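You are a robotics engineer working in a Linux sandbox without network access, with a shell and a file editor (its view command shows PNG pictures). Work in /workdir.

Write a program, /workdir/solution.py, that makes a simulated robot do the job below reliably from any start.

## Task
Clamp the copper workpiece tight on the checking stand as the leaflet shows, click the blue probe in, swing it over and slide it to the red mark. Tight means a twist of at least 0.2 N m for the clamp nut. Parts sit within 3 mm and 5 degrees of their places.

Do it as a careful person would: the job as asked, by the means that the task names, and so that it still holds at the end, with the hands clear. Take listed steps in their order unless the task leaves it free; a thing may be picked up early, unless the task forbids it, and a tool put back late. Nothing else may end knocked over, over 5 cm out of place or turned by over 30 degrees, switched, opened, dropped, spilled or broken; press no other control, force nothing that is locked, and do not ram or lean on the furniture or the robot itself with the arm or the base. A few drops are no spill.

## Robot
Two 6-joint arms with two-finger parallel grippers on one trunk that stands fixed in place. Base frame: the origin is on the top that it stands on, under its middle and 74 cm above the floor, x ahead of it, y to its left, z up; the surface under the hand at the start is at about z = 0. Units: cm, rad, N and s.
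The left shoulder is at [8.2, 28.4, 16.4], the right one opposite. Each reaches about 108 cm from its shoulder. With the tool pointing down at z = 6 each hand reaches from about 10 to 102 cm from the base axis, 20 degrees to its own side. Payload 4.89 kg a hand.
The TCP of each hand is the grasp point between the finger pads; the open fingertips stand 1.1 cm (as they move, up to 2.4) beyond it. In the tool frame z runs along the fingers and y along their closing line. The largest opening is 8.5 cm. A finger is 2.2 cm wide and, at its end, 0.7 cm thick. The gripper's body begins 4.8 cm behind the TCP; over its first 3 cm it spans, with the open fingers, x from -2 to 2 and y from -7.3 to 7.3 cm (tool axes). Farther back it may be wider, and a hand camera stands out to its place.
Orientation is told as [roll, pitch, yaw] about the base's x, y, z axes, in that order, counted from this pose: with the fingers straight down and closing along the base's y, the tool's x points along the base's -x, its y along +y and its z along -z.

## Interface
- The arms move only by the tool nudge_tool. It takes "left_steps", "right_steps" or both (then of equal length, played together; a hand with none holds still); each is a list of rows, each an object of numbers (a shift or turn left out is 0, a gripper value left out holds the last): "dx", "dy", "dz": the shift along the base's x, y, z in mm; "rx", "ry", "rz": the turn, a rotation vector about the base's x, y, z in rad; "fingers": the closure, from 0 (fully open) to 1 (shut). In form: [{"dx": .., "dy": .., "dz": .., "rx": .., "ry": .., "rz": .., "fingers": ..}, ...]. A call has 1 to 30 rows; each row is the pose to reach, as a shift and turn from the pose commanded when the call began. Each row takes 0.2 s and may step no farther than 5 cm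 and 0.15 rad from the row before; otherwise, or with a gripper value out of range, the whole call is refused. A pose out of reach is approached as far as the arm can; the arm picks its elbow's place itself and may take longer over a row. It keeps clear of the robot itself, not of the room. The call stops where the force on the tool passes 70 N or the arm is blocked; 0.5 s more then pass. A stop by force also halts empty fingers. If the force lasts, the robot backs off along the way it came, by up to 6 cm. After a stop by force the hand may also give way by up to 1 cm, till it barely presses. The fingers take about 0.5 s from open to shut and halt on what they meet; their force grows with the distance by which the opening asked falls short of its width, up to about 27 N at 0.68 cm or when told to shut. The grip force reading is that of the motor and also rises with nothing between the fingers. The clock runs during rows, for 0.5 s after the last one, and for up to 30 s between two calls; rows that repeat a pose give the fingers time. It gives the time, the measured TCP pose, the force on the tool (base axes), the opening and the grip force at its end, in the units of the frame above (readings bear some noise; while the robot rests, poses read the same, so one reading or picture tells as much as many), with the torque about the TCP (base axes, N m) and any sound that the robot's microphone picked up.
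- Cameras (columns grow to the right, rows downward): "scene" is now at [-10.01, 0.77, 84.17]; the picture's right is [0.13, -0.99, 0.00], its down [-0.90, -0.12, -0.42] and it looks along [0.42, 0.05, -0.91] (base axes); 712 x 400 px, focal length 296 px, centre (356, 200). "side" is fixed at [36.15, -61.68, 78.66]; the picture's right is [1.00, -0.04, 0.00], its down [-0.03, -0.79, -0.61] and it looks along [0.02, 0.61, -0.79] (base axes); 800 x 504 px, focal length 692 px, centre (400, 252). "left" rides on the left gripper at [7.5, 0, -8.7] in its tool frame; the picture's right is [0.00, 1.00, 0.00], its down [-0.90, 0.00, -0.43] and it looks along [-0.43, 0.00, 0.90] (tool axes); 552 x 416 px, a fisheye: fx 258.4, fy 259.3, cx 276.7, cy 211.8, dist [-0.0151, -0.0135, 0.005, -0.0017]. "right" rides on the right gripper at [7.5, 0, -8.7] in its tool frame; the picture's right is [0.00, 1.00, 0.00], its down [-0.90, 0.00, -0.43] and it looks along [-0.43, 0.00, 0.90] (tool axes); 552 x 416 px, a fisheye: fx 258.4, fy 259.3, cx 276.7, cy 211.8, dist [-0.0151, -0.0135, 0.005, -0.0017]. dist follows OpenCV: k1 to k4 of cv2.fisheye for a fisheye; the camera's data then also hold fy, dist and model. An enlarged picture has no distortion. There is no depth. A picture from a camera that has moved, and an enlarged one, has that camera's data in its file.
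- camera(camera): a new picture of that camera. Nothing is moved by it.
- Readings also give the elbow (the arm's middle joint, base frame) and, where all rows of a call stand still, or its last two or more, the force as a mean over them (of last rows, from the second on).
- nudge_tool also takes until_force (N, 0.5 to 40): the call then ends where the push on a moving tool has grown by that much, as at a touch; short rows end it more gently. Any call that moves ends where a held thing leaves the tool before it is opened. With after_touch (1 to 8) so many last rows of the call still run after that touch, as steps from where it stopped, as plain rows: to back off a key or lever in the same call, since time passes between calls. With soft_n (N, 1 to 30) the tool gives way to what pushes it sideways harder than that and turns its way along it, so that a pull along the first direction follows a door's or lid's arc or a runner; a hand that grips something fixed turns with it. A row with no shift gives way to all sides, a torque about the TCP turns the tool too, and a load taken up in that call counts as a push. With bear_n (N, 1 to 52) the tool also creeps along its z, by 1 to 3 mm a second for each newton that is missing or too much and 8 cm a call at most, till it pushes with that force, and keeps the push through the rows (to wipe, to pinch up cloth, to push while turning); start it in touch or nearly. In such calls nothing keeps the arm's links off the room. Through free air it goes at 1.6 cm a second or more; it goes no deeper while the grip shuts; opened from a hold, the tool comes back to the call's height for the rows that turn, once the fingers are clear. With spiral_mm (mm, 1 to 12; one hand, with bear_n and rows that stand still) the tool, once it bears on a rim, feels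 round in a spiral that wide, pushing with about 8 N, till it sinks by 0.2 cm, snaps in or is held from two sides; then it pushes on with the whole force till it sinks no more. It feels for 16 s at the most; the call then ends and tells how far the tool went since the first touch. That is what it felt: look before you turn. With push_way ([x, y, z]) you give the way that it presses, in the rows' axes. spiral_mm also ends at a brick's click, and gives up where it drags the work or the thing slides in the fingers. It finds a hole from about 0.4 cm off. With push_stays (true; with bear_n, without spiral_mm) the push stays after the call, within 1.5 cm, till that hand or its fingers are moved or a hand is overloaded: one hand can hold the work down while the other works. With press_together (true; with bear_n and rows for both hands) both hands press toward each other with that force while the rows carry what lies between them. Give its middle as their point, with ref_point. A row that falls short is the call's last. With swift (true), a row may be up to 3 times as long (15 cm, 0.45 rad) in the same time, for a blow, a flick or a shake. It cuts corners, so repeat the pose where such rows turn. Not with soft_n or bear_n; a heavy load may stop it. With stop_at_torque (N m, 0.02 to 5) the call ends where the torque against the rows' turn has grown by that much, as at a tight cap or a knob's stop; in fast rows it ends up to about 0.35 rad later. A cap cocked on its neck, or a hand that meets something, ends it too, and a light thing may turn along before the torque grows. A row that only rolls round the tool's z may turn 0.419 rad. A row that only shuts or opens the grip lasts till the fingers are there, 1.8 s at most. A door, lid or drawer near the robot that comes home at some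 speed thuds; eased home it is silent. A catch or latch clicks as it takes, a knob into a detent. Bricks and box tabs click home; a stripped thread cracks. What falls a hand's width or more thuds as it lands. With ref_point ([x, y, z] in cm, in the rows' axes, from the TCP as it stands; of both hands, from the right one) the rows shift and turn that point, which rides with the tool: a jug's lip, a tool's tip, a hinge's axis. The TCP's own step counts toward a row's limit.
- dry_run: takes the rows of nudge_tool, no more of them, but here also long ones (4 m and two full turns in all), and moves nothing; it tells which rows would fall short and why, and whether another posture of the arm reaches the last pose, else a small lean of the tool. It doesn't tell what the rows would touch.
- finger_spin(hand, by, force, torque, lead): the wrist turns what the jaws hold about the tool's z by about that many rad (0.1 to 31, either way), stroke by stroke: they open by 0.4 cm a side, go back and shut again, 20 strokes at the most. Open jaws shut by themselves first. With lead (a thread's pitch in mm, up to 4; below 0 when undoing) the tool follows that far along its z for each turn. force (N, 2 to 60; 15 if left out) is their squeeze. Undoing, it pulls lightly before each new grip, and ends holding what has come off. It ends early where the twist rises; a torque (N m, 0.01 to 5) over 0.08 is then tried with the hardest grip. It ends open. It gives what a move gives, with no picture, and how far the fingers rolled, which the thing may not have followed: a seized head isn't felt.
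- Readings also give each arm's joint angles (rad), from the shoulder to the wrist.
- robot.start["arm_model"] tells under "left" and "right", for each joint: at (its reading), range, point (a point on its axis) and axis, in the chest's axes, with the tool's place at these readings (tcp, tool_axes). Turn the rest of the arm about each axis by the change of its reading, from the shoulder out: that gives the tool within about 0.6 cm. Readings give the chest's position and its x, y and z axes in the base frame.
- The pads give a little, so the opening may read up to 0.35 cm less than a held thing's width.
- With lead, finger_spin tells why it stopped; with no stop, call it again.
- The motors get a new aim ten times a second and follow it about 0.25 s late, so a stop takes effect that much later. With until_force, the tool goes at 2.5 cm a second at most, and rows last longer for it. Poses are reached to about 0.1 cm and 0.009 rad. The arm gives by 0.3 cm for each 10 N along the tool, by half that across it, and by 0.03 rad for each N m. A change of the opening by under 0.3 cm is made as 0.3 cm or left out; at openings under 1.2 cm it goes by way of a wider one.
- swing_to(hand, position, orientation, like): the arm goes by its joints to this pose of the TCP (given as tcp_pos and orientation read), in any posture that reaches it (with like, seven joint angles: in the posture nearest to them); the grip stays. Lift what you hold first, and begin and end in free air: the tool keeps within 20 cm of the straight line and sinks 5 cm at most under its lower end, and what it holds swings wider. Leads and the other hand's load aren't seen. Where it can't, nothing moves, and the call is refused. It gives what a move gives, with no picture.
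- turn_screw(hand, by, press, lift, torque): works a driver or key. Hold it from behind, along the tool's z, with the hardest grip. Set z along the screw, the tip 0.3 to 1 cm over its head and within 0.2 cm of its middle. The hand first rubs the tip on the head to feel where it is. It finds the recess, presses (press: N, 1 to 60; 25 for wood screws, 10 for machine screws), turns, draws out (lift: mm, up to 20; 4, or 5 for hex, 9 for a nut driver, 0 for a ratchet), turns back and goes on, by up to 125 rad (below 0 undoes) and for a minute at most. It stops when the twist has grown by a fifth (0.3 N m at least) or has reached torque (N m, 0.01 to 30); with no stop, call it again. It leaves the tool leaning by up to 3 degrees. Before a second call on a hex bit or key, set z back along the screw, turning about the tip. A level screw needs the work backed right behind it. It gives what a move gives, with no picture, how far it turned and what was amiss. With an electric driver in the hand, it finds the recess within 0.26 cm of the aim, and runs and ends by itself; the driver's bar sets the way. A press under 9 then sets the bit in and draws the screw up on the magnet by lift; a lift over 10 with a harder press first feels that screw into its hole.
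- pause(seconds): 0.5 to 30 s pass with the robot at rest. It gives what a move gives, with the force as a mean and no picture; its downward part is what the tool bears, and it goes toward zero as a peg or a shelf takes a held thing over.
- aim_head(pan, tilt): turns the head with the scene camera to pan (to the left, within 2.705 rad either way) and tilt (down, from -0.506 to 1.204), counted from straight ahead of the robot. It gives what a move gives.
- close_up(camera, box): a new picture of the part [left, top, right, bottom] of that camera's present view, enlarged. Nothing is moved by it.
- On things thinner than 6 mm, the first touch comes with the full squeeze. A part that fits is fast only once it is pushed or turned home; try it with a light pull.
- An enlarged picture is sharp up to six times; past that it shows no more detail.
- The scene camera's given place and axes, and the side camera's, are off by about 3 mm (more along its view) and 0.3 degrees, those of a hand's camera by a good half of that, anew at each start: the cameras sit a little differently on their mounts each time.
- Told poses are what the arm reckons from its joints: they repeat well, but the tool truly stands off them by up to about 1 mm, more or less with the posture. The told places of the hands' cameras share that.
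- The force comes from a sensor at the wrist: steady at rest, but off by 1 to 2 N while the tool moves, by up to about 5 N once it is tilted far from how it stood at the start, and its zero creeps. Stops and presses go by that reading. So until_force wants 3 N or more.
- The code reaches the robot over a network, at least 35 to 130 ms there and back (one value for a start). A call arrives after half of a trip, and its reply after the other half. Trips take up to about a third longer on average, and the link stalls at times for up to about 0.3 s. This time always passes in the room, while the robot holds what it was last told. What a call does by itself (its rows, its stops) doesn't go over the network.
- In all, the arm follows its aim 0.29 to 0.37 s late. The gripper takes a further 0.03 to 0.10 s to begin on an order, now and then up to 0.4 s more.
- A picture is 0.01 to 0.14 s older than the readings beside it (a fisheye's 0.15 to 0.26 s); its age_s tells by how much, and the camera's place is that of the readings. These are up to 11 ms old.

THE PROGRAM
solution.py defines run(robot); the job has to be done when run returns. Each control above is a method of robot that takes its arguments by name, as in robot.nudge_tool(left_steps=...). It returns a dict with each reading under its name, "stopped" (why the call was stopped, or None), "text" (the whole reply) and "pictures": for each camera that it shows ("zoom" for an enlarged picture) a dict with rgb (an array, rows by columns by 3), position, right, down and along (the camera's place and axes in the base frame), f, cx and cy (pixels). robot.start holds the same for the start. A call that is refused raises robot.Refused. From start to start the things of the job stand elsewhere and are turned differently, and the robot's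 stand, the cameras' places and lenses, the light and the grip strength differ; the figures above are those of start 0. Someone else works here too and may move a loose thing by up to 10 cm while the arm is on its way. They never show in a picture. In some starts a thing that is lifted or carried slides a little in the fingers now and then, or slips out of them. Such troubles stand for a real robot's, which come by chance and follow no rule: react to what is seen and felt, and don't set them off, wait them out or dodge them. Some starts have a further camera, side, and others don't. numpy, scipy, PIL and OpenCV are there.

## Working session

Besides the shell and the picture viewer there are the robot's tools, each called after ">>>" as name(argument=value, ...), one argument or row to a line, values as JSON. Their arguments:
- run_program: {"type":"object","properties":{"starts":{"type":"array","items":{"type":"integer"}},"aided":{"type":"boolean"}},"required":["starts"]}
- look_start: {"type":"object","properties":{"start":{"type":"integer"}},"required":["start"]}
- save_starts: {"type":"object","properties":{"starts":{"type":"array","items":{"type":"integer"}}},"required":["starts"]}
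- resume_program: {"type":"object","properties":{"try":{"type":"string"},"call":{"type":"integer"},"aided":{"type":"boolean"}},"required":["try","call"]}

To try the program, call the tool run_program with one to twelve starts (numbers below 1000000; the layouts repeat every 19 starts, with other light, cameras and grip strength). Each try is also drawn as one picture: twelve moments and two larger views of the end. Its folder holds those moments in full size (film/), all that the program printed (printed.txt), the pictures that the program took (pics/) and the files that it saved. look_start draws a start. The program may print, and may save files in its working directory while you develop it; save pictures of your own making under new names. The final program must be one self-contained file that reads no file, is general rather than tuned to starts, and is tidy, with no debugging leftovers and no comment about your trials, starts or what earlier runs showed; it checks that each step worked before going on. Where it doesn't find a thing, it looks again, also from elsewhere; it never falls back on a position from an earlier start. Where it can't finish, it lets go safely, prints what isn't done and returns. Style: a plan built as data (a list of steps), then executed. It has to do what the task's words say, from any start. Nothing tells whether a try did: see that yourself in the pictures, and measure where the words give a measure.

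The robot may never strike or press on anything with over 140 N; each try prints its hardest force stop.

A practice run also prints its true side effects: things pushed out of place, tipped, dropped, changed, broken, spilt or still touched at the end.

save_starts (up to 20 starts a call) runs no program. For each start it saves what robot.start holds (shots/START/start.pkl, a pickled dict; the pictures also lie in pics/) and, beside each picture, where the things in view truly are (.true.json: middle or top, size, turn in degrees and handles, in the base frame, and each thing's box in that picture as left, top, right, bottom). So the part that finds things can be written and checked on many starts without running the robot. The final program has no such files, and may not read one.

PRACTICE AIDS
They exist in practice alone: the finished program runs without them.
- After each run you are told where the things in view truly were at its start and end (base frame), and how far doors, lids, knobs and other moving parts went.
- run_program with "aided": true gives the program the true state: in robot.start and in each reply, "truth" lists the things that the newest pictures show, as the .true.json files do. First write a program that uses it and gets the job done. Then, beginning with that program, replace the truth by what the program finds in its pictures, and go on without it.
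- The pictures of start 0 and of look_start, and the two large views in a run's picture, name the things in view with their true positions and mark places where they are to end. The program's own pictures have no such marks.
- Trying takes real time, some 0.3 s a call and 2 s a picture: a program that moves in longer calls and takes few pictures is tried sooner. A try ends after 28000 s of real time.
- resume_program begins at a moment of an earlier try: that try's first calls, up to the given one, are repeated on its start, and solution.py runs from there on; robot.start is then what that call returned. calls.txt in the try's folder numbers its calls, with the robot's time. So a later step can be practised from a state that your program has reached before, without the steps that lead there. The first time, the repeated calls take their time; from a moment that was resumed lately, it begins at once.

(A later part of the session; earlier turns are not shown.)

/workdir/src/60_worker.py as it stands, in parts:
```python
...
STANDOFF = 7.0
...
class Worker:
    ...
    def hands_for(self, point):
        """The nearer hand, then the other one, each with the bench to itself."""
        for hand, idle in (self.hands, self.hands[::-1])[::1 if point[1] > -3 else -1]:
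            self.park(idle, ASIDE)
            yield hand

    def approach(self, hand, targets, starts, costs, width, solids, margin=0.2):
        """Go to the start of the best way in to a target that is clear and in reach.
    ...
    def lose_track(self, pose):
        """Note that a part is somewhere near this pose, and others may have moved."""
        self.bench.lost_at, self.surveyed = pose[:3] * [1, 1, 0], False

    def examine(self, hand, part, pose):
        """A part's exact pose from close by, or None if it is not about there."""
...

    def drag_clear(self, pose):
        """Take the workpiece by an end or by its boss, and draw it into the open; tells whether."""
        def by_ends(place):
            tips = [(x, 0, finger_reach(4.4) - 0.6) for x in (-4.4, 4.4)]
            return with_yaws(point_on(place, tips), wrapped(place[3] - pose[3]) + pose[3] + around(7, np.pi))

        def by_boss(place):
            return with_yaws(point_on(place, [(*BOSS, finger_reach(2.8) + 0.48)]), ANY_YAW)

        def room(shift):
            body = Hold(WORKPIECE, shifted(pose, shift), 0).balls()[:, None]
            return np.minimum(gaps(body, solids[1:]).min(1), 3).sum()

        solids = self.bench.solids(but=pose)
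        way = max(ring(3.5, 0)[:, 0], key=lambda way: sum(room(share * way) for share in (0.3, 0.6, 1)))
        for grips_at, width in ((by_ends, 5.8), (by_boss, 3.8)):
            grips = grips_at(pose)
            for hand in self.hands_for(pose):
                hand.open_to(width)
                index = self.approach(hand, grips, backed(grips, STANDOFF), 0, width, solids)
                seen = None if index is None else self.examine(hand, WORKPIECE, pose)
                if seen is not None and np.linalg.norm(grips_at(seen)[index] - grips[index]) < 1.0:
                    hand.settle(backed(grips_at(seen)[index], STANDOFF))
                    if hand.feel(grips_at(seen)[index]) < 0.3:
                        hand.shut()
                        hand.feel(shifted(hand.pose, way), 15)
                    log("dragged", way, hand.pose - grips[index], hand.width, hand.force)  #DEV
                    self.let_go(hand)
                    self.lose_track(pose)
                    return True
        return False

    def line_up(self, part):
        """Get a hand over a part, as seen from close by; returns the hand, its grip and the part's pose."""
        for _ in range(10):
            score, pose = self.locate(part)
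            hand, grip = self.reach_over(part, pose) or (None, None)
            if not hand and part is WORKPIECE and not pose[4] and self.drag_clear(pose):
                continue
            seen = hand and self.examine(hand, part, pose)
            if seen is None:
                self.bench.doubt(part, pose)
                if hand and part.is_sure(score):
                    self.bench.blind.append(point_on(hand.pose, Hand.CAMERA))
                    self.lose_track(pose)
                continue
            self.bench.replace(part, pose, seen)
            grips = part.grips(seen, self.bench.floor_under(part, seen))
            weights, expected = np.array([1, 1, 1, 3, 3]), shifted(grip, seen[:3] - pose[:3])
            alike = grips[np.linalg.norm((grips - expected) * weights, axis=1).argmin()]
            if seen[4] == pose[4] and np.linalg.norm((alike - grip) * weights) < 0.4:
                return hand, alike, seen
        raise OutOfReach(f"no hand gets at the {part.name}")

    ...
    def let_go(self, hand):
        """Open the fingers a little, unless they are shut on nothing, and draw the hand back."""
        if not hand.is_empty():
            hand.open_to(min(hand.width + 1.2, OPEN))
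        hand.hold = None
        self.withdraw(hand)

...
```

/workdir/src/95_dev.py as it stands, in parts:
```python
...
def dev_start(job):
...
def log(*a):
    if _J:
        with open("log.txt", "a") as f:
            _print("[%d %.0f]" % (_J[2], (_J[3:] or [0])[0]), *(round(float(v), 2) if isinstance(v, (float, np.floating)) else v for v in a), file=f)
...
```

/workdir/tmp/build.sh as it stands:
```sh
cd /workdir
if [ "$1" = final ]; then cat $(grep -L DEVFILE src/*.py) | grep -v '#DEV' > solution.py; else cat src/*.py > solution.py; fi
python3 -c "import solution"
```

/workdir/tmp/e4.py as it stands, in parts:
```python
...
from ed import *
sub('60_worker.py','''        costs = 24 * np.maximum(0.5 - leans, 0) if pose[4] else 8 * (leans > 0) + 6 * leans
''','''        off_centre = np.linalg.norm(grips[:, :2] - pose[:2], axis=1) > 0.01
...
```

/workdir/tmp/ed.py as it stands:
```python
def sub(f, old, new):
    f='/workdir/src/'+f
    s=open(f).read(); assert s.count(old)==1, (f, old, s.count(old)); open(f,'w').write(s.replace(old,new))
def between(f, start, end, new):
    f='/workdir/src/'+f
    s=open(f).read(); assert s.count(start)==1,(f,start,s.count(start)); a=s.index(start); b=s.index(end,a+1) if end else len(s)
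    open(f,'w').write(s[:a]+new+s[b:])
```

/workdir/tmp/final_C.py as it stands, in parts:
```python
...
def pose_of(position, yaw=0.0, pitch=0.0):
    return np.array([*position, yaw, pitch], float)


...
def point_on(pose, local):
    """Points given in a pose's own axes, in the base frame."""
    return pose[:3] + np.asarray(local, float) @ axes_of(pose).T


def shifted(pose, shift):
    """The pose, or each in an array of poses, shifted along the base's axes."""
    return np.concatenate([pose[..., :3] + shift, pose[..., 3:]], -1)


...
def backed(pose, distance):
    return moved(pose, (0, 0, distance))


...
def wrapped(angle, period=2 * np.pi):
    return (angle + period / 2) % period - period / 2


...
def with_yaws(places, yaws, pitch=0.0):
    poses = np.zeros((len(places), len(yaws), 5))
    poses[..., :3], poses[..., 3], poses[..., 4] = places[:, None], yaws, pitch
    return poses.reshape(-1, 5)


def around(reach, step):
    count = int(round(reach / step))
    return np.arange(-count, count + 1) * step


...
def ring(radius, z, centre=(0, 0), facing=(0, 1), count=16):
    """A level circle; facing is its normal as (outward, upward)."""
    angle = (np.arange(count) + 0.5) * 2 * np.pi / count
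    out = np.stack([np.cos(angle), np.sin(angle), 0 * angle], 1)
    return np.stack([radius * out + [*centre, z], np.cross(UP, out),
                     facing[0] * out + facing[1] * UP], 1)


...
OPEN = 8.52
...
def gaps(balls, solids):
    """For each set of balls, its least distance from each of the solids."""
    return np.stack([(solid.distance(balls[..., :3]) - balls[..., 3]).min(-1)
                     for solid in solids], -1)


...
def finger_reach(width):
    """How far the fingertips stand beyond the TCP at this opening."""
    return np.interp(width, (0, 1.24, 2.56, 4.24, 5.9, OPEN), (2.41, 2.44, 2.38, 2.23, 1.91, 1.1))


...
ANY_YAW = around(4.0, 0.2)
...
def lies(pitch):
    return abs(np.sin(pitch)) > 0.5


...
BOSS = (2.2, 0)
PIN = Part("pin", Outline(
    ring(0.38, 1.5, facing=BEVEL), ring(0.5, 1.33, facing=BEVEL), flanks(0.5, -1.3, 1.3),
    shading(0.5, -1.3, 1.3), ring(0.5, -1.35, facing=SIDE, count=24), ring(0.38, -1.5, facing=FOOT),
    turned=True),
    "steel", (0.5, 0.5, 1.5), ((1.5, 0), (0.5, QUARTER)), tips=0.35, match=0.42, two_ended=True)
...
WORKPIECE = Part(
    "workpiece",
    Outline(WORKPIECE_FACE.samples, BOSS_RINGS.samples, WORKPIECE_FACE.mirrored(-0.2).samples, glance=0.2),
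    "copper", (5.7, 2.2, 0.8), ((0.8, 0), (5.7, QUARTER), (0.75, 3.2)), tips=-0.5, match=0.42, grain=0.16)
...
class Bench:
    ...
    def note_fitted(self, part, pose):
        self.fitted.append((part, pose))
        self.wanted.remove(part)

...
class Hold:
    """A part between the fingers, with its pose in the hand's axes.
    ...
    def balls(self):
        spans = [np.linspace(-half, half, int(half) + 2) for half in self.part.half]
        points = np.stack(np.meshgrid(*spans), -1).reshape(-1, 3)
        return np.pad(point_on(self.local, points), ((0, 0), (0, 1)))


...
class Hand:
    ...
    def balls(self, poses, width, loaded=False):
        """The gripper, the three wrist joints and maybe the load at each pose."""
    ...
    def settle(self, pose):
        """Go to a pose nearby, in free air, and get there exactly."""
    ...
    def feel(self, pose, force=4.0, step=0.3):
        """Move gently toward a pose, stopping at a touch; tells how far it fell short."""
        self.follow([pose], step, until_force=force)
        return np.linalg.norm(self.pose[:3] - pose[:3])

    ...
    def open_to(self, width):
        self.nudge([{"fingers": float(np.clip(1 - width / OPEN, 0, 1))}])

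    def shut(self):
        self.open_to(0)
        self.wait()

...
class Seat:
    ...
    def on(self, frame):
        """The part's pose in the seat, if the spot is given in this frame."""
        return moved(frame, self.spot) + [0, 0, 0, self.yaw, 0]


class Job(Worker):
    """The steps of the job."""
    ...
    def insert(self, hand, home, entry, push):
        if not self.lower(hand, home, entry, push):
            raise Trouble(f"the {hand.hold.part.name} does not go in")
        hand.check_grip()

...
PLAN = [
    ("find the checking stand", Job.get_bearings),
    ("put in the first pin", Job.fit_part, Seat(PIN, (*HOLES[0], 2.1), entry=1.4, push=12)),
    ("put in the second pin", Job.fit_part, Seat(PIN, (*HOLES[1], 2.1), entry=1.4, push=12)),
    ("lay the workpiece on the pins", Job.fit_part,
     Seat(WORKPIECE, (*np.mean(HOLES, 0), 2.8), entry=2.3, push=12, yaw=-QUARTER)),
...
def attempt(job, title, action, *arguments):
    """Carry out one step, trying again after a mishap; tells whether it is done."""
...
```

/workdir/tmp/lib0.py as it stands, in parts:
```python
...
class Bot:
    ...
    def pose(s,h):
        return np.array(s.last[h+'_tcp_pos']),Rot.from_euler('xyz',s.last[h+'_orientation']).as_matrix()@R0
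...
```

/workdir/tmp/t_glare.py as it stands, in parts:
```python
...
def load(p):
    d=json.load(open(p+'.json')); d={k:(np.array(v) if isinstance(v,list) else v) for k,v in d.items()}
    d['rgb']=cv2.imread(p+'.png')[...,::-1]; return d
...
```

```bash
cd /workdir; cp -r src tmp/src_C; cat src/95_dev.py; cat tmp/exp.sh; ls tmp/*.py | tr '\n' ' '; cat > tmp/e.py <<'E'
import sys; sys.path.insert(0,'tmp')
from ed import *
between('60_worker.py','    def drag_clear(self, pose):','    def line_up(self, part):','''    def drag_clear(self, pose):
        """Take the workpiece by an end or by its boss, and draw it into the open; tells whether."""
        def by_ends(place):
            level = pose_of(place[:3], wrapped(place[3], np.pi))
            tips = [(x, 0, finger_reach(4.4) - 0.6) for x in (-4.4, 4.4, -5.1, 5.1)]
            return with_yaws(point_on(level, tips), level[3] + around(7, np.pi))

        def by_boss(place):
            return with_yaws(point_on(place, [(*BOSS, finger_reach(2.8) + 0.48)]), ANY_YAW)

        def room(shift):
            body = Hold(WORKPIECE, shifted(pose, shift), 0).balls()[:, None]
            return np.minimum(gaps(body, solids[1:]).min(1), 3).sum()

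        solids = self.bench.solids(but=pose)
        way = max(ring(3.5, 0)[:, 0], key=lambda way: sum(room(share * way) for share in (0.3, 0.6, 1)))
        for grips_at, width in ((by_ends, 5.8), (by_boss, 3.8))[:1 if pose[4] else 2]:
            grips = grips_at(pose)
            for hand in self.hands_for(pose):
                hand.open_to(width)
                index = self.approach(hand, grips, backed(grips, STANDOFF), 0, width, solids)
                seen = None if index is None else self.examine(hand, WORKPIECE, pose)
                if seen is None:
                    continue
                grip = min(grips_at(seen), key=lambda other: np.linalg.norm(other - grips[index]))
                if np.linalg.norm(grip - grips[index]) < 1.0:
                    hand.settle(backed(grip, STANDOFF))
                    if hand.feel(grip) < 0.3:
                        hand.shut()
                        hand.feel(shifted(hand.pose, way), 15)
                    log("dragged", way, hand.pose - grips[index], hand.width, hand.force)  #DEV
                    self.let_go(hand)
                    self.lose_track(pose)
                    return True
        return False

''')
sub('60_worker.py','part is WORKPIECE and not pose[4] and self.drag_clear(pose)','part is WORKPIECE and not lies(pose[4]) and self.drag_clear(pose)')
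E
cat tmp/ed.py; python3 tmp/e.py; diff tmp/src_C/60_worker.py src/60_worker.py; sh tmp/build.sh
```

```text
#DEVFILE
np.set_printoptions(suppress=True, linewidth=200, precision=2)
_J = []
_T = []
_G = []
def dev_start(job):
    import time
    _J[:] = [job, time.time(), 0]
    open("log.txt", "w").close()
    r = job.robot
    class Counting:
        def __getattr__(self, k):
            v = getattr(r, k)
            if not callable(v) or k == "Refused": return v
            def call(**kw):
                _J[2] += 1
                out = v(**kw)
                if "clock" in out: _J[3:] = [out["clock"]]
                if out.get("truth"): _T[:] = out["truth"]
                _G[:] = [out.get("left_grasp_force"), out.get("right_grasp_force")]
                if out.get("stopped") and "as much as was asked" not in str(out["stopped"]) and k != "finger_spin": log("STOP", k, out["stopped"])
                if "heard" in out["text"]: log("HEARD", k, [l for l in out["text"].split("\n") if "heard" in l])
                return out
            return call
    job.robot = Counting()
    for h in job.hands: h.robot = job.robot
def log(*a):
    if _J:
        with open("log.txt", "a") as f:
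            _print("[%d %.0f]" % (_J[2], (_J[3:] or [0])[0]), *(round(float(v), 2) if isinstance(v, (float, np.floating)) else v for v in a), file=f)
import builtins
_print = builtins.print
def print(*a, **k):
    if not _J: return _print(*a, **k)
    log(*a)
    if not _J or not a[0].startswith("Done"): _print(*(str(v)[:150] if _J else v for v in a))
def truth(part):
    return [(t["centre"], t["yaw"], t["tilt"]) for t in _T if part.name in t["name"] and "leaflet" not in t["name"] and "slide" not in t["name"]]
_N = []
def note(kind, view, **data):
    import pickle
    if not _J: return
    pic = dict(view.picture); pic["rgb"] = cv2.imencode(".png", np.asarray(pic["rgb"], np.uint8))[1]
    _N.append(dict(kind=kind, call=_J[2], picture=pic, mount=view.mount, stand=_J[0].bench.stand, truth=list(_T), **data))
    pickle.dump(_N, open("notes.pkl", "wb"))
# usage: sh tmp/exp.sh file.py  -> solution.py = dev build + experiment overriding run()
cd /workdir; cat src/*.py "$1" > solution.py; python3 -c "import solution"
tmp/calib.py tmp/cands.py tmp/cands2.py tmp/cands3.py tmp/cands4.py tmp/cands5.py tmp/collect.py tmp/dims.py tmp/ds.py tmp/e.py tmp/e1.py tmp/e10.py tmp/e2.py tmp/e3.py tmp/e4.py tmp/e5.py tmp/e6.py tmp/e7.py tmp/e8.py tmp/e9.py tmp/ed.py tmp/final_A.py tmp/final_B.py tmp/final_C.py tmp/g1.py tmp/lib0.py tmp/mont.py tmp/ov.py tmp/replay.py tmp/t1.py tmp/t2.py tmp/t3.py tmp/t_203.py tmp/t_203b.py tmp/t_615.py tmp/t_635.py tmp/t_67.py tmp/t_69.py tmp/t_69b.py tmp/t_69c.py tmp/t_69d.py tmp/t_69e.py tmp/t_7.py tmp/t_a.py tmp/t_bench.py tmp/t_bias.py tmp/t_cam.py tmp/t_diff.py tmp/t_dims.py tmp/t_exam.py tmp/t_false.py tmp/t_gap.py tmp/t_glare.py tmp/t_h12.py tmp/t_h13.py tmp/t_hold.py tmp/t_hold2.py tmp/t_hold3.py tmp/t_holder.py tmp/t_inv.py tmp/t_lie.py tmp/t_marg.py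 tmp/t_marg2.py tmp/t_mast.py tmp/t_mc.py tmp/t_parts.py tmp/t_pin.py tmp/t_probe.py tmp/t_prof.py tmp/t_ring.py tmp/t_show.py tmp/t_slide.py tmp/t_survey.py tmp/t_sv.py tmp/t_swing.py tmp/t_w2.py tmp/t_wash.py tmp/t_wash2.py tmp/t_wood.py tmp/tri.py tmp/v1.py tmp/v2.py tmp/v3.py tmp/x1.py tmp/x2.py tmp/x_drag.py tmp/x_drop.py tmp/x_giveup.py tmp/x_nut.py tmp/x_nut2.py tmp/x_nut3.py tmp/x_probe.py tmp/x_profile.py tmp/x_slip.py def sub(f, old, new):
    f='/workdir/src/'+f
    s=open(f).read(); assert s.count(old)==1, (f, old, s.count(old)); open(f,'w').write(s.replace(old,new))
def between(f, start, end, new):
    f='/workdir/src/'+f
    s=open(f).read(); assert s.count(start)==1,(f,start,s.count(start)); a=s.index(start); b=s.index(end,a+1) if end else len(s)
    open(f,'w').write(s[:a]+new+s[b:])
212,213c212,214
<             tips = [(x, 0, finger_reach(4.4) - 0.6) for x in (-4.4, 4.4)]
<             return with_yaws(point_on(place, tips), wrapped(place[3] - pose[3]) + pose[3] + around(7, np.pi))
---
>             level = pose_of(place[:3], wrapped(place[3], np.pi))
>             tips = [(x, 0, finger_reach(4.4) - 0.6) for x in (-4.4, 4.4, -5.1, 5.1)]
>             return with_yaws(point_on(level, tips), level[3] + around(7, np.pi))
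224c225
<         for grips_at, width in ((by_ends, 5.8), (by_boss, 3.8)):
---
>         for grips_at, width in ((by_ends, 5.8), (by_boss, 3.8))[:1 if pose[4] else 2]:
230,232c231,236
<                 if seen is not None and np.linalg.norm(grips_at(seen)[index] - grips[index]) < 1.0:
<                     hand.settle(backed(grips_at(seen)[index], STANDOFF))
<                     if hand.feel(grips_at(seen)[index]) < 0.3:
---
>                 if seen is None:
>                     continue
>                 grip = min(grips_at(seen), key=lambda other: np.linalg.norm(other - grips[index]))
>                 if np.linalg.norm(grip - grips[index]) < 1.0:
>                     hand.settle(backed(grip, STANDOFF))
>                     if hand.feel(grip) < 0.3:
246c250
<             if not hand and part is WORKPIECE and not pose[4] and self.drag_clear(pose):
---
>             if not hand and part is WORKPIECE and not lies(pose[4]) and self.drag_clear(pose):
```

>>> save_starts(
  starts=[635],
)

```text
shots/635: start.pkl, pics/000_scene.true.json, pics/000_right.true.json, pics/000_left.true.json, pics/000_side.true.json
```

```bash
cd /workdir; cat > tmp/x_res.py <<'E'

_run = run
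def run(robot):
    if "arm_model" in robot.start and robot.start.get("pictures", {}).get("left"):
        return _run(robot)
    import pickle
    first = pickle.load(open("/workdir/shots/635/start.pkl", "rb"))
    robot.start["arm_model"] = first["arm_model"]; robot.start["pictures"] = first["pictures"]
    job = Job(robot)
    dev_start(job)
    for h in job.hands: h.open_to(OPEN)
    attempt(job, *PLAN[0])
    for step in PLAN[1:3]:
        job.bench.note_fitted(PIN, step[2].on(job.bench.stand))
    for step in PLAN[3:5] + PLAN[-1:]:
        if not attempt(job, *step): break
E
sh tmp/exp.sh tmp/x_res.py; grep -n "pkl\|pickle" tmp/x_*.py | head; sed -n 240,256p runs/074_start635/calls.txt
```

```text
tmp/x_res.py:6:    import pickle
tmp/x_res.py:7:    first = pickle.load(open("/workdir/shots/635/start.pkl", "rb"))
240 420.9 s pause
241 422.9 s nudge_tool
242 424.1 s pause
243 424.3 s close_up
244 429.4 s dry_run
245 429.6 s dry_run
246 433.7 s nudge_tool
247 434.9 s pause
248 436.0 s pause
249 437.5 s nudge_tool
250 437.7 s dry_run
251 442.4 s nudge_tool
252 443.6 s nudge_tool
253 443.7 s dry_run
254 446.9 s nudge_tool
255 448.0 s aim_head
256 449.2 s pause
```

>>> resume_program(
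  try="074_start635",
  call=254,
)

```text
start 635: the program ran to its end; ended at 1071 s after 385 calls; force stops 0; side effects: none; picture: runs/076_start635/film.png
truly, at the start (base frame, cm): locating pin middle [56.7, 18.7, 1.5], turned -136.0 degrees; locating pin middle [37.2, -22.4, 1.5], turned -1.0 degrees; copper test workpiece middle [15.7, 2.0, 0.8], turned -165.0 degrees; clamp washer middle [44.5, 5.5, 2.1], turned -90.0 degrees; clamp nut middle [26.2, -4.7, 0.8], turned 55.0 degrees; gauging probe middle [27.0, -28.0, 6.6], turned -90.0 degrees; swing arm middle [42.3, -20.3, 8.0], turned to 80.0 degrees (shut 0.0, open 80.0); probe slide middle [40.9, -21.8, 7.9], slid to 0.0 (shut 0.0, open 4.2); probe leaflet middle [60.7, -8.4, 13.3], turned -93.0 degrees; notebook middle [60.0, 30.0, 0.7], turned -84.0 degrees; scrap tray middle [36.0, -50.8, 1.5], turned -90.0 degrees
truly, at the end (base frame, cm): locating pin middle [33.0, -5.7, 2.1], turned 179.0 degrees; locating pin middle [33.0, -15.3, 2.1], turned 0.0 degrees; copper test workpiece middle [33.0, -10.4, 2.8], turned -90.0 degrees; clamp washer middle [32.9, -8.9, 3.4], turned -136.0 degrees; clamp nut middle [26.2, -4.7, 0.8], turned 55.0 degrees; gauging probe middle [27.0, -28.0, 6.6], turned -90.0 degrees; swing arm middle [42.3, -20.3, 8.0], turned to 80.0 degrees (shut 0.0, open 80.0); probe slide middle [40.9, -21.8, 7.9], slid to 0.0 (shut 0.0, open 4.2); probe leaflet middle [60.7, -8.4, 13.3], turned -93.0 degrees
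truly, parts that move: swing arm turns from 0 (shut) to 80 (open) degrees: 80 at the start, 80 to 80 on the way, 80 at the end; probe slide slides from 0 (shut) to 42 (open) mm: 0 at the start, 0 to 0 on the way, 0 at the end
Setback while trying to lay the workpiece on the pins: the workpiece has slipped in the fingers.
```

```bash
cd /workdir; cut -c1-260 runs/076_start635/log.txt
```

```text
[28 486] gauge right [ 41.17 -10.1    0.     0.     0.  ] [-0.08  0.08 -0.25] [-2.32  1.95  2.17] [0.68 0.68 0.77 0.72]
[48 517] gauge left [ 41.24 -10.08   0.     0.     0.  ] [0.1  0.08 0.41] [-0.39  0.8  -0.12] [0.76 0.68 0.76 0.68]
[48 517] bearings [ 41.24 -10.08   0.     0.     0.  ] [51.92 -8.01  0.   -0.06  0.  ] 79.87
[48 517] Done: find the checking stand.
[63 530] survey workpiece [(0.53, [45.1, 10.2, 0.8, -0.0, 3.2])] probe [(0.81, [27.1, -28.1, 6.6, 0.0, 0.0])] nut [(0.97, [26.3, -5.0, 0.8, 0.0, 0.0])] washer [(0.95, [44.4, 5.3, 2.1, 0.0, 0.0])]
[66 548] no approach left [45.09 10.16  2.3  -6.31  0.  ] tries 0 room -0.48
[67 550] no approach left [45.09 10.16  2.3  -6.31  0.  ] tries 0 room -0.6
[68 551] no approach left [45.09 10.16  2.3  -6.31  0.  ] tries 0 room -0.66
[71 556] no approach right [45.09 10.16  2.3  -6.31  0.  ] tries 0 room -0.48
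[72 557] no approach right [45.09 10.16  2.3  -6.31  0.  ] tries 0 room -0.6
[73 558] no approach right [45.09 10.16  2.3  -6.31  0.  ] tries 0 room -0.66
[78 566] approach left [50.19 10.04  2.35 -0.03  0.  ] room 0.67 cost 0.77 try 0
[80 567] examine workpiece 0.75 [45.06 10.22  0.75 -0.04  3.2 ] [-0.03  0.06  0.   -0.01  0.  ] []
[87 589] dragged [-1.94  2.91  0.  ] [-1.88  2.82 -0.05 -0.01  0.  ] 4.52 [ 0.9 -2.1 -0.4]
[103 601] survey workpiece [(0.64, [43.1, 12.7, 0.8, 6.3, 3.2]), (0.34, [40.4, 12.7, 0.8, 0.0, 0.0])] probe [(0.81, [27.1, -28.1, 6.6, 0.0, 0.0])] nut [(0.95, [26.3, -5.0, 0.8, 0.0, 0.0])] washer [(0.91, [44.4, 5.3, 2.1, 0.0, 0.0])]
[109 623] approach left [50.34 10.16 22.    0.    0.  ] room 10.71 cost 0.02 try 0
[111 624] look round [45.09 10.16  0.  ] [(0.76, [43.3, 12.8, 0.8, 0.0, 3.2]), (0.34, [40.4, 12.7, 0.8, 0.0, 0.0])]
[115 635] approach left [43.26 12.78  2.3   0.    0.  ] room 0.62 cost 13.57 try 0
[117 636] examine workpiece 0.79 [43.26 12.83  0.75  0.    3.2 ] [-0.    0.05  0.    0.    0.  ] []
[125 656] gripped [43.25 12.9   2.25  0.    0.  ] [-0.01  0.07 -0.05 -0.    0.  ] 4.35 [ 1.  -0.3 -0.5] [26.7, 0.0]
[128 660] hold workpiece [ 0.01 -0.   -1.5   0.   -3.09] sunk 0.84 [ 0.05 -0.03 -0.14  0.   -0.01] askew 0.83 [ 0.07 -0.03 -0.18  0.   -0.01] False
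[128 660] no approach left [40.   20.14 -0.53 -4.71  3.09] tries 0 room -3.82
[128 660] no approach left [40.   19.86 -0.53 -1.57  3.09] tries 0 room -3.82
[128 660] no approach left [ 18.   -15.86  -0.53  -4.71   3.09] tries 0 room -3.82
[128 660] no approach left [ 18.   -16.14  -0.53  -1.57   3.09] tries 0 room -3.82
[128 660] no approach left [18.   20.14 -0.53 -4.71  3.09] tries 0 room -3.82
[128 660] no approach left [18.   19.86 -0.53 -1.57  3.09] tries 0 room -3.82
[128 660] no approach left [38.   16.14 -0.53 -4.71  3.09] tries 0 room -3.82
[128 660] no approach left [38.   15.86 -0.53 -1.57  3.09] tries 0 room -3.82
[128 660] no approach left [18.    0.14 -0.53 -4.71  3.09] tries 0 room -3.82
[128 660] no approach left [18.   -0.14 -0.53 -1.57  3.09] tries 0 room -3.82
[128 660] no approach left [18.   -9.86 -0.53 -4.71  3.09] tries 0 room -3.82
[128 660] no approach left [ 18.   -10.14  -0.53  -1.57   3.09] tries 0 room -3.82
[128 660] no approach left [18.   10.14 -0.53 -4.71  3.09] tries 0 room -3.82
[128 660] no approach left [18.    9.86 -0.53 -1.57  3.09] tries 0 room -3.82
[128 660] no approach left [34.   20.14 -0.53 -4.71  3.09] tries 0 room -3.82
[128 660] no approach left [34.   19.86 -0.53 -1.57  3.09] tries 0 room -3.82
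[128 660] no approach left [40.   18.37  5.86 -4.71 -1.62] tries 0 room -4.76
[128 660] no approach left [40.   21.63  5.86 -1.57 -1.62] tries 0 room -7.39
[128 660] no approach left [ 18.   -17.63   5.86  -4.71  -1.62] tries 0 room -6.56
[128 660] no approach left [ 18.   -14.37   5.86  -1.57  -1.62] tries 0 room -8.96
[128 660] no approach left [18.   18.37  5.86 -4.71 -1.62] tries 0 room -4.76
[128 660] no approach left [18.   21.63  5.86 -1.57 -1.62] tries 0 room -6.46
[128 660] no approach left [38.   14.37  5.86 -4.71 -1.62] tries 0 room -4.76
[128 660] no approach left [38.   17.63  5.86 -1.57 -1.62] tries 0 room -4.76
[128 660] no approach left [18.   -1.63  5.86 -4.71 -1.62] tries 0 room -4.76
[128 660] no approach left [18.    1.63  5.86 -1.57 -1.62] tries 0 room -8.8
[128 660] no approach left [ 18.   -11.63   5.86  -4.71  -1.62] tries 0 room -5.45
[128 660] no approach left [18.   -8.37  5.86 -1.57 -1.62] tries 0 room -8.97
[128 660] no approach left [18.    8.37  5.86 -4.71 -1.62] tries 0 room -4.76
[128 660] no approach left [18.   11.63  5.86 -1.57 -1.62] tries 0 room -5.55
[128 660] no approach left [34.   18.37  5.86 -4.71 -1.62] tries 0 room -5.04
[128 660] no approach left [34.   21.63  5.86 -1.57 -1.62] tries 0 room -7.39
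[132 670] approach left [40.   19.95  2.69  1.57  0.01] room 0.95 cost 0.72 try 0
[134 672] hold workpiece [ 0.06 -0.   -1.64  0.   -3.09] sunk 0.86 [-0.04  0.03 -0.02  0.    0.  ] askew 0.86 [-0.04  0.03 -0.03  0.    0.  ] False
[140 682] touch [-0.   -0.02 -0.12 -0.    0.  ] [-0.2 -0.4  0. ] True
[141 685] press [ 0.01 -0.02 -0.14 -0.    0.  ] [-0.3  0.2  4.7] False
[142 686] set down [39.98 19.99  0.62  1.57 -3.08] [ 0.1 -0.4 -5.7]
[148 693] approach left [39.98 21.17  2.42  1.57  0.8 ] room 0.68 cost 0.83 try 0
[150 694] examine workpiece 0.66 [40.01 19.85  0.75  1.57  3.2 ] [ 0.03 -0.14  0.    0.    0.  ] []
[158 712] gripped [40.03 21.12  2.42  1.56  0.8 ] [ 0.02  0.08 -0.   -0.01 -0.  ] 4.4 [-1.6  0.6  2.8] [26.8, 0.1]
[159 714] STOP nudge_tool stopped in row 6 (left hand): the held thing left the tool; the commanded pose is now the measured one
[161 715] Setback while trying to lay the workpiece on the pins: the workpiece has slipped in the fingers.
[179 731] survey workpiece [(0.68, [40.7, 20.7, 0.8, 1.7, 3.2]), (0.3, [41.1, 17.8, 0.8, -1.4, 3.2])] probe [(0.82, [27.1, -28.1, 6.6, 0.0, 0.0])] nut [(0.96, [26.3, -5.0, 0.8, 0.0, 0.0])] washer [(0.92, [44.4, 5.3, 2.1, 0.0, 0.0])]
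[185 748] approach left [45.2  22.82 22.    0.    0.  ] room 16.58 cost 0.0 try 0
[187 749] look round [39.95 22.82  0.  ] [(0.72, [40.9, 20.9, 0.8, 1.7, 3.2]), (0.3, [41.1, 17.8, 0.8, -1.4, 3.2])]
[192 762] approach left [40.75 22.11  2.42  1.66  0.8 ] room 0.68 cost 0.94 try 0
[194 763] examine workpiece 0.67 [40.83 20.94  0.75  1.67  3.2 ] [-0.03  0.02  0.    0.    0.  ] []
[202 780] gripped [40.68 22.11  2.48  1.67  0.8 ] [-0.04 -0.01  0.06  0.   -0.  ] 4.35 [-1.3  2.8  3. ] [26.7, 0.1]
[205 784] hold workpiece [ 0.42 -0.   -2.05  0.    2.4 ] sunk 0.68 [-0.08  0.03 -0.04  0.   -0.01] askew 0.68 [-0.09  0.03 -0.03  0.   -0.01] False
[205 784] no approach left [ 18.   -17.17  -0.67  -4.71  -2.4 ] tries 0 room -4.49
[205 784] no approach left [ 18.   -14.83  -0.67  -1.57  -2.4 ] tries 0 room -4.49
[205 784] no approach left [18.   18.83 -0.67 -4.71 -2.4 ] tries 0 room -4.49
[205 784] no approach left [18.   21.17 -0.67 -1.57 -2.4 ] tries 0 room -4.49
[205 784] no approach left [40.   18.83 -0.67 -4.71 -2.4 ] tries 0 room -4.49
[205 784] no approach left [40.   21.17 -0.67 -1.57 -2.4 ] tries 0 room -4.49
[205 784] no approach left [18.   -1.17 -0.67 -4.71 -2.4 ] tries 0 room -4.49
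[205 784] no approach left [18.    1.17 -0.67 -1.57 -2.4 ] tries 0 room -4.49
[205 784] no approach left [ 18.   -11.17  -0.67  -4.71  -2.4 ] tries 0 room -4.49
[205 784] no approach left [18.   -8.83 -0.67 -1.57 -2.4 ] tries 0 room -4.49
[205 784] no approach left [18.    8.83 -0.67 -4.71 -2.4 ] tries 0 room -4.49
[205 784] no approach left [18.   11.17 -0.67 -1.57 -2.4 ] tries 0 room -4.49
[205 784] no approach left [24.   18.83 -0.67 -4.71 -2.4 ] tries 0 room -4.49
[205 784] no approach left [24.   21.17 -0.67 -1.57 -2.4 ] tries 0 room -4.49
[205 784] no approach left [30.   18.83 -0.67 -4.71 -2.4 ] tries 0 room -4.49
[205 784] no approach left [30.   21.17 -0.67 -1.57 -2.4 ] tries 0 room -4.49
[206 784] no approach left [ 18.   -17.77   7.17  -4.71  -0.82] tries 1 room 2.83
[211 799] approach left [ 18.   -14.23   7.17  -1.57  -0.82] room 5.3 cost 0.14 try 0
[213 800] hold workpiece [ 0.34  0.   -2.09  0.    2.4 ] sunk 0.61 [ 0.12 -0.07 -0.02  0.   -0.01] askew 0.6 [ 0.1  -0.07 -0.02  0.   -0.02] False
[219 811] touch [ 0.01  0.02  0.05 -0.    0.  ] [0.7 0.1 1.9] True
[220 814] press [ 0.   -0.01  0.1  -0.    0.  ] [ 0.3 -0.4  0.5] False
[220 814] set down [ 18.   -16.01   5.8   -1.57   1.57] [-1.3 -0.1 -1.8]
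[234 832] approach right [ 18.   -16.01   9.4    1.57   0.  ] room 7.72 cost 12.18 try 4
[236 833] examine workpiece 0.6 [ 17.99 -15.91   5.7   -1.58   1.57] [-0.01  0.1   0.   -0.01  0.  ] []
[244 849] gripped [ 17.97 -15.94   9.46   1.56   0.  ] [-0.02 -0.03  0.06  0.    0.  ] 4.4 [-0.7  0.   0.8] [0.0, 26.3]
[247 852] hold workpiece [ 0.04 -0.   -3.76  3.14  1.57] sunk 0.67 [ 0.04  0.03 -0.1   0.   -0.  ] askew 0.62 [ 0.05  0.03 -0.03  0.   -0.01] False
[247 852] no approach right [ 17.99  23.86   1.19 -10.99   1.57] tries 0 room -5.61
[247 852] no approach right [18.01 16.14  1.19 -7.85  1.57] tries 0 room -5.46
[247 852] no approach right [ 17.99   3.86   1.19 -10.99   1.57] tries 0 room -5.04
[247 852] no approach right [18.01 -3.86  1.19 -7.85  1.57] tries 0 room -5.46
[247 852] no approach right [ 17.99 -12.14   1.19 -10.99   1.57] tries 0 room -5.04
[247 852] no approach right [ 18.01 -19.86   1.19  -7.85   1.57] tries 0 room -6.76
[247 852] no approach right [ 17.99   9.86   1.19 -10.99   1.57] tries 0 room -5.04
[247 852] no approach right [18.01  2.14  1.19 -7.85  1.57] tries 0 room -5.46
[247 852] no approach right [ 17.99  -4.14   1.19 -10.99   1.57] tries 0 room -5.04
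[247 852] no approach right [ 18.01 -11.86   1.19  -7.85   1.57] tries 0 room -5.56
[247 852] no approach right [ 17.99  15.86   1.19 -10.99   1.57] tries 0 room -6.9
[247 852] no approach right [18.01  8.14  1.19 -7.85  1.57] tries 0 room -5.46
[247 852] no approach right [ 39.99  23.86   1.19 -10.99   1.57] tries 0 room -9.21
[247 852] no approach right [40.01 16.14  1.19 -7.85  1.57] tries 0 room -7.04
[247 852] no approach right [ 23.99  23.86   1.19 -10.99   1.57] tries 0 room -9.21
[247 852] no approach right [24.01 16.14  1.19 -7.85  1.57] tries 0 room -5.46
[248 852] no approach right [ 18.    19.91   9.86 -10.99  -0.  ] tries 1 room 8.14
[249 852] no approach right [18.   20.09  9.86 -7.85 -0.  ] tries 1 room 8.14
[252 858] approach right [18.   -0.09  9.86  1.57 -0.  ] room 5.47 cost 0.04 try 0
[254 859] hold workpiece [ 0.08  0.   -3.86  3.14  1.57] sunk 0.68 [ 0.05  0.07 -0.09  0.   -0.  ] askew 0.66 [ 0.05  0.07 -0.09  0.   -0.  ] False
[260 870] touch [ 0.02 -0.   -0.19  0.    0.  ] [-0.2  0.4  0.6] True
[261 872] press [ 0.03  0.01 -0.21  0.    0.  ] [-0.1  0.7  2.5] False
[263 874] set down [18.04 -0.03  5.53  4.71  1.57] [ 0.   0.4 -4.1]
[275 892] approach left [18.04 -1.5   6.95  1.57 -0.55] room 4.54 cost 0.83 try 2
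[277 893] examine workpiece 0.59 [17.96 -0.09  5.7   4.73  1.57] [-0.08 -0.06  0.    0.01  0.  ] []
[285 910] gripped [18.02 -1.59  6.97  1.58 -0.55] [ 0.04 -0.03  0.02 -0.01  0.  ] 4.35 [ 2.7 -0.4 -2.1] [26.6, 0.1]
[288 913] hold workpiece [ 0.61  0.   -1.87  3.14  1.02] sunk 0.67 [ 0.05  0.03 -0.1   0.    0.01] askew 0.67 [-0.    0.03 -0.06  0.    0.02] False
[289 913] no approach left [ 18.    21.35   2.68 -10.99   1.03] tries 1 room 1.0
[294 929] approach left [18.   18.65  2.68 -1.57  1.03] room 1.09 cost 0.3 try 0
[296 930] hold workpiece [ 0.66  0.   -1.97  3.14  1.03] sunk 0.91 [-0.02 -0.07  0.03  0.   -0.  ] askew 0.91 [-0.01 -0.06  0.02  0.   -0.  ] False
[302 940] touch [-0.02  0.03  0.03 -0.01  0.  ] [ 0.6 -1.   0.3] True
[303 942] press [-0.02  0.04  0.02 -0.    0.  ] [ 0.4 -1.1  4.9] False
[304 943] set down [17.99 20.05  0.84  1.57 -0.  ] [ 4.2  0.2 -7.2]
[310 951] approach left [17.99 20.05  2.5  -1.57  0.  ] room 0.82 cost 0.58 try 0
[312 952] examine workpiece 0.91 [18.01 19.97  0.8   1.57  0.  ] [ 0.03 -0.09  0.    0.01  0.  ] []
[320 970] gripped [18.05 19.97  2.54 -1.57  0.  ] [ 0.04  0.    0.04 -0.    0.  ] 4.35 [-0.4  0.8  3.2] [27.1, 0.0]
[323 973] hold workpiece [ 0.01 -0.   -1.74  3.14  0.  ] sunk 0.82 [-0.03 -0.05  0.02  0.   -0.  ] askew 0.78 [-0.03 -0.05  0.01  0.   -0.01] False
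[328 987] approach left [ 32.99 -10.58   4.52   1.57  -0.  ] room 0.79 cost 1.19 try 0
[330 988] hold workpiece [-0.02 -0.   -1.72  3.14 -0.  ] sunk 0.96 [-0.11  0.03  0.    0.   -0.  ] askew 0.94 [-0.11  0.03 -0.    0.   -0.  ] False
[337 1002] touch [-0.   -0.01  0.08  0.    0.01] [-0.2  0.3  0.3] True
[338 1004] press [ 0.06 -0.1   0.04 -0.01  0.  ] [ 2.1 -0.7 12.2] False
[344 1010] seated workpiece 1.01 [-0.05  0.06 -0.04 -0.    0.  ]
[344 1010] Done: lay the workpiece on the pins.
[349 1018] approach left [44.45  5.27  4.26 -0.6   0.  ] room 1.16 cost 0.22 try 0
[351 1019] examine washer 1.14 [44.49  5.44  2.1   0.    0.  ] [0.04 0.18 0.   0.   0.  ] []
[359 1033] gripped [44.46  5.47  4.22 -0.61  0.  ] [-0.03  0.03 -0.04 -0.01  0.  ] 2.6 [ 0.4  0.2 -0.4] [27.0, 0.1]
[362 1036] hold washer [ 0.05 -0.   -2.12  0.   -0.  ] sunk 1.03 [ 0.05 -0.08  0.01  0.    0.  ] askew 1.02 [ 0.05 -0.08  0.02  0.    0.  ] False
[365 1042] approach left [32.97 -8.91  5.51 -1.4   0.  ] room 0.29 cost 1.6 try 0
[367 1043] hold washer [ 0.1  -0.   -2.11  0.   -0.  ] sunk 1.12 [ 0.03 -0.05  0.04  0.    0.  ] askew 1.11 [ 0.03 -0.05  0.04  0.    0.  ] False
[373 1053] touch [ 0.01 -0.01  0.18 -0.01  0.  ] [-0.6  0.   1.1] True
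[374 1055] press [-0.01 -0.    0.16 -0.   -0.  ] [-2.3  2.4  8.1] False
[380 1061] seated washer 0.88 [-0.04  0.01  0.08  0.    0.  ]
[380 1061] Done: put the washer on the stud.
[385 1071] Done: clear the hands.
```

View /workdir/runs/076_start635/film.png

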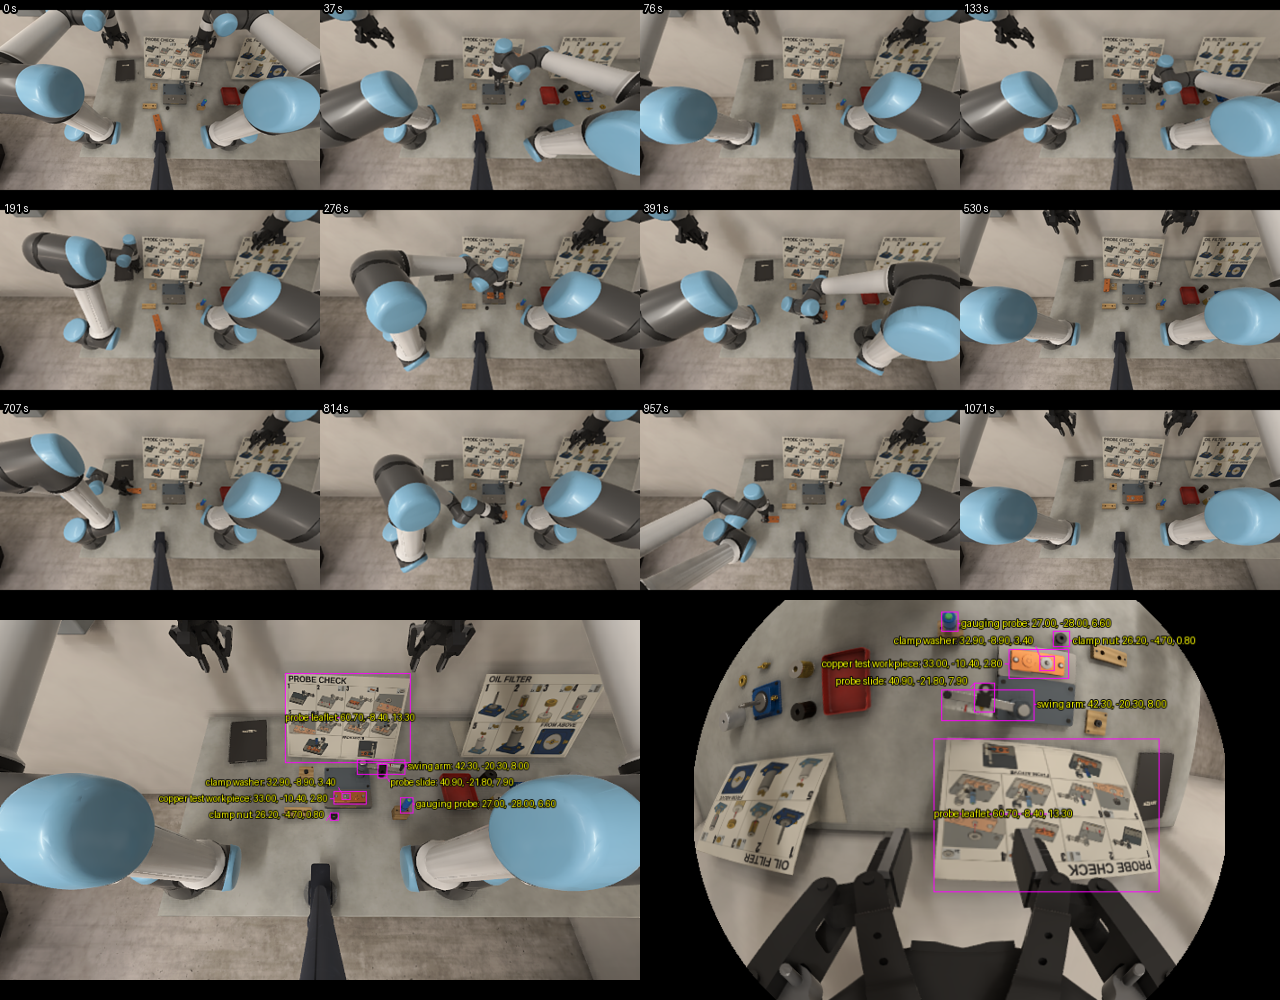

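```bash
cd /workdir; sh tmp/build.sh final; cp solution.py tmp/final_D.py; diff tmp/final_C.py solution.py; grep -n "DEV\|log(\|note(\|truth\|pickle\|open(" solution.py | grep -v "def \|note_fitted"; python3 -m pyflakes solution.py 2>&1 | head; awk 'length>115' solution.py; md5sum solution.py
```

```text
1361,1362c1361,1363
<             tips = [(x, 0, finger_reach(4.4) - 0.6) for x in (-4.4, 4.4)]
<             return with_yaws(point_on(place, tips), wrapped(place[3] - pose[3]) + pose[3] + around(7, np.pi))
---
>             level = pose_of(place[:3], wrapped(place[3], np.pi))
>             tips = [(x, 0, finger_reach(4.4) - 0.6) for x in (-4.4, 4.4, -5.1, 5.1)]
>             return with_yaws(point_on(level, tips), level[3] + around(7, np.pi))
1373c1374
<         for grips_at, width in ((by_ends, 5.8), (by_boss, 3.8)):
---
>         for grips_at, width in ((by_ends, 5.8), (by_boss, 3.8))[:1 if pose[4] else 2]:
1379,1381c1380,1385
<                 if seen is not None and np.linalg.norm(grips_at(seen)[index] - grips[index]) < 1.0:
<                     hand.settle(backed(grips_at(seen)[index], STANDOFF))
<                     if hand.feel(grips_at(seen)[index]) < 0.3:
---
>                 if seen is None:
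>                     continue
>                 grip = min(grips_at(seen), key=lambda other: np.linalg.norm(other - grips[index]))
>                 if np.linalg.norm(grip - grips[index]) < 1.0:
>                     hand.settle(backed(grip, STANDOFF))
>                     if hand.feel(grip) < 0.3:
1394c1398
<             if not hand and part is WORKPIECE and not pose[4] and self.drag_clear(pose):
---
>             if not hand and part is WORKPIECE and not lies(pose[4]) and self.drag_clear(pose):
python3.13: No module named pyflakes
2ecbd86ab90f20d3e2df7f36f4d94165  solution.py
```

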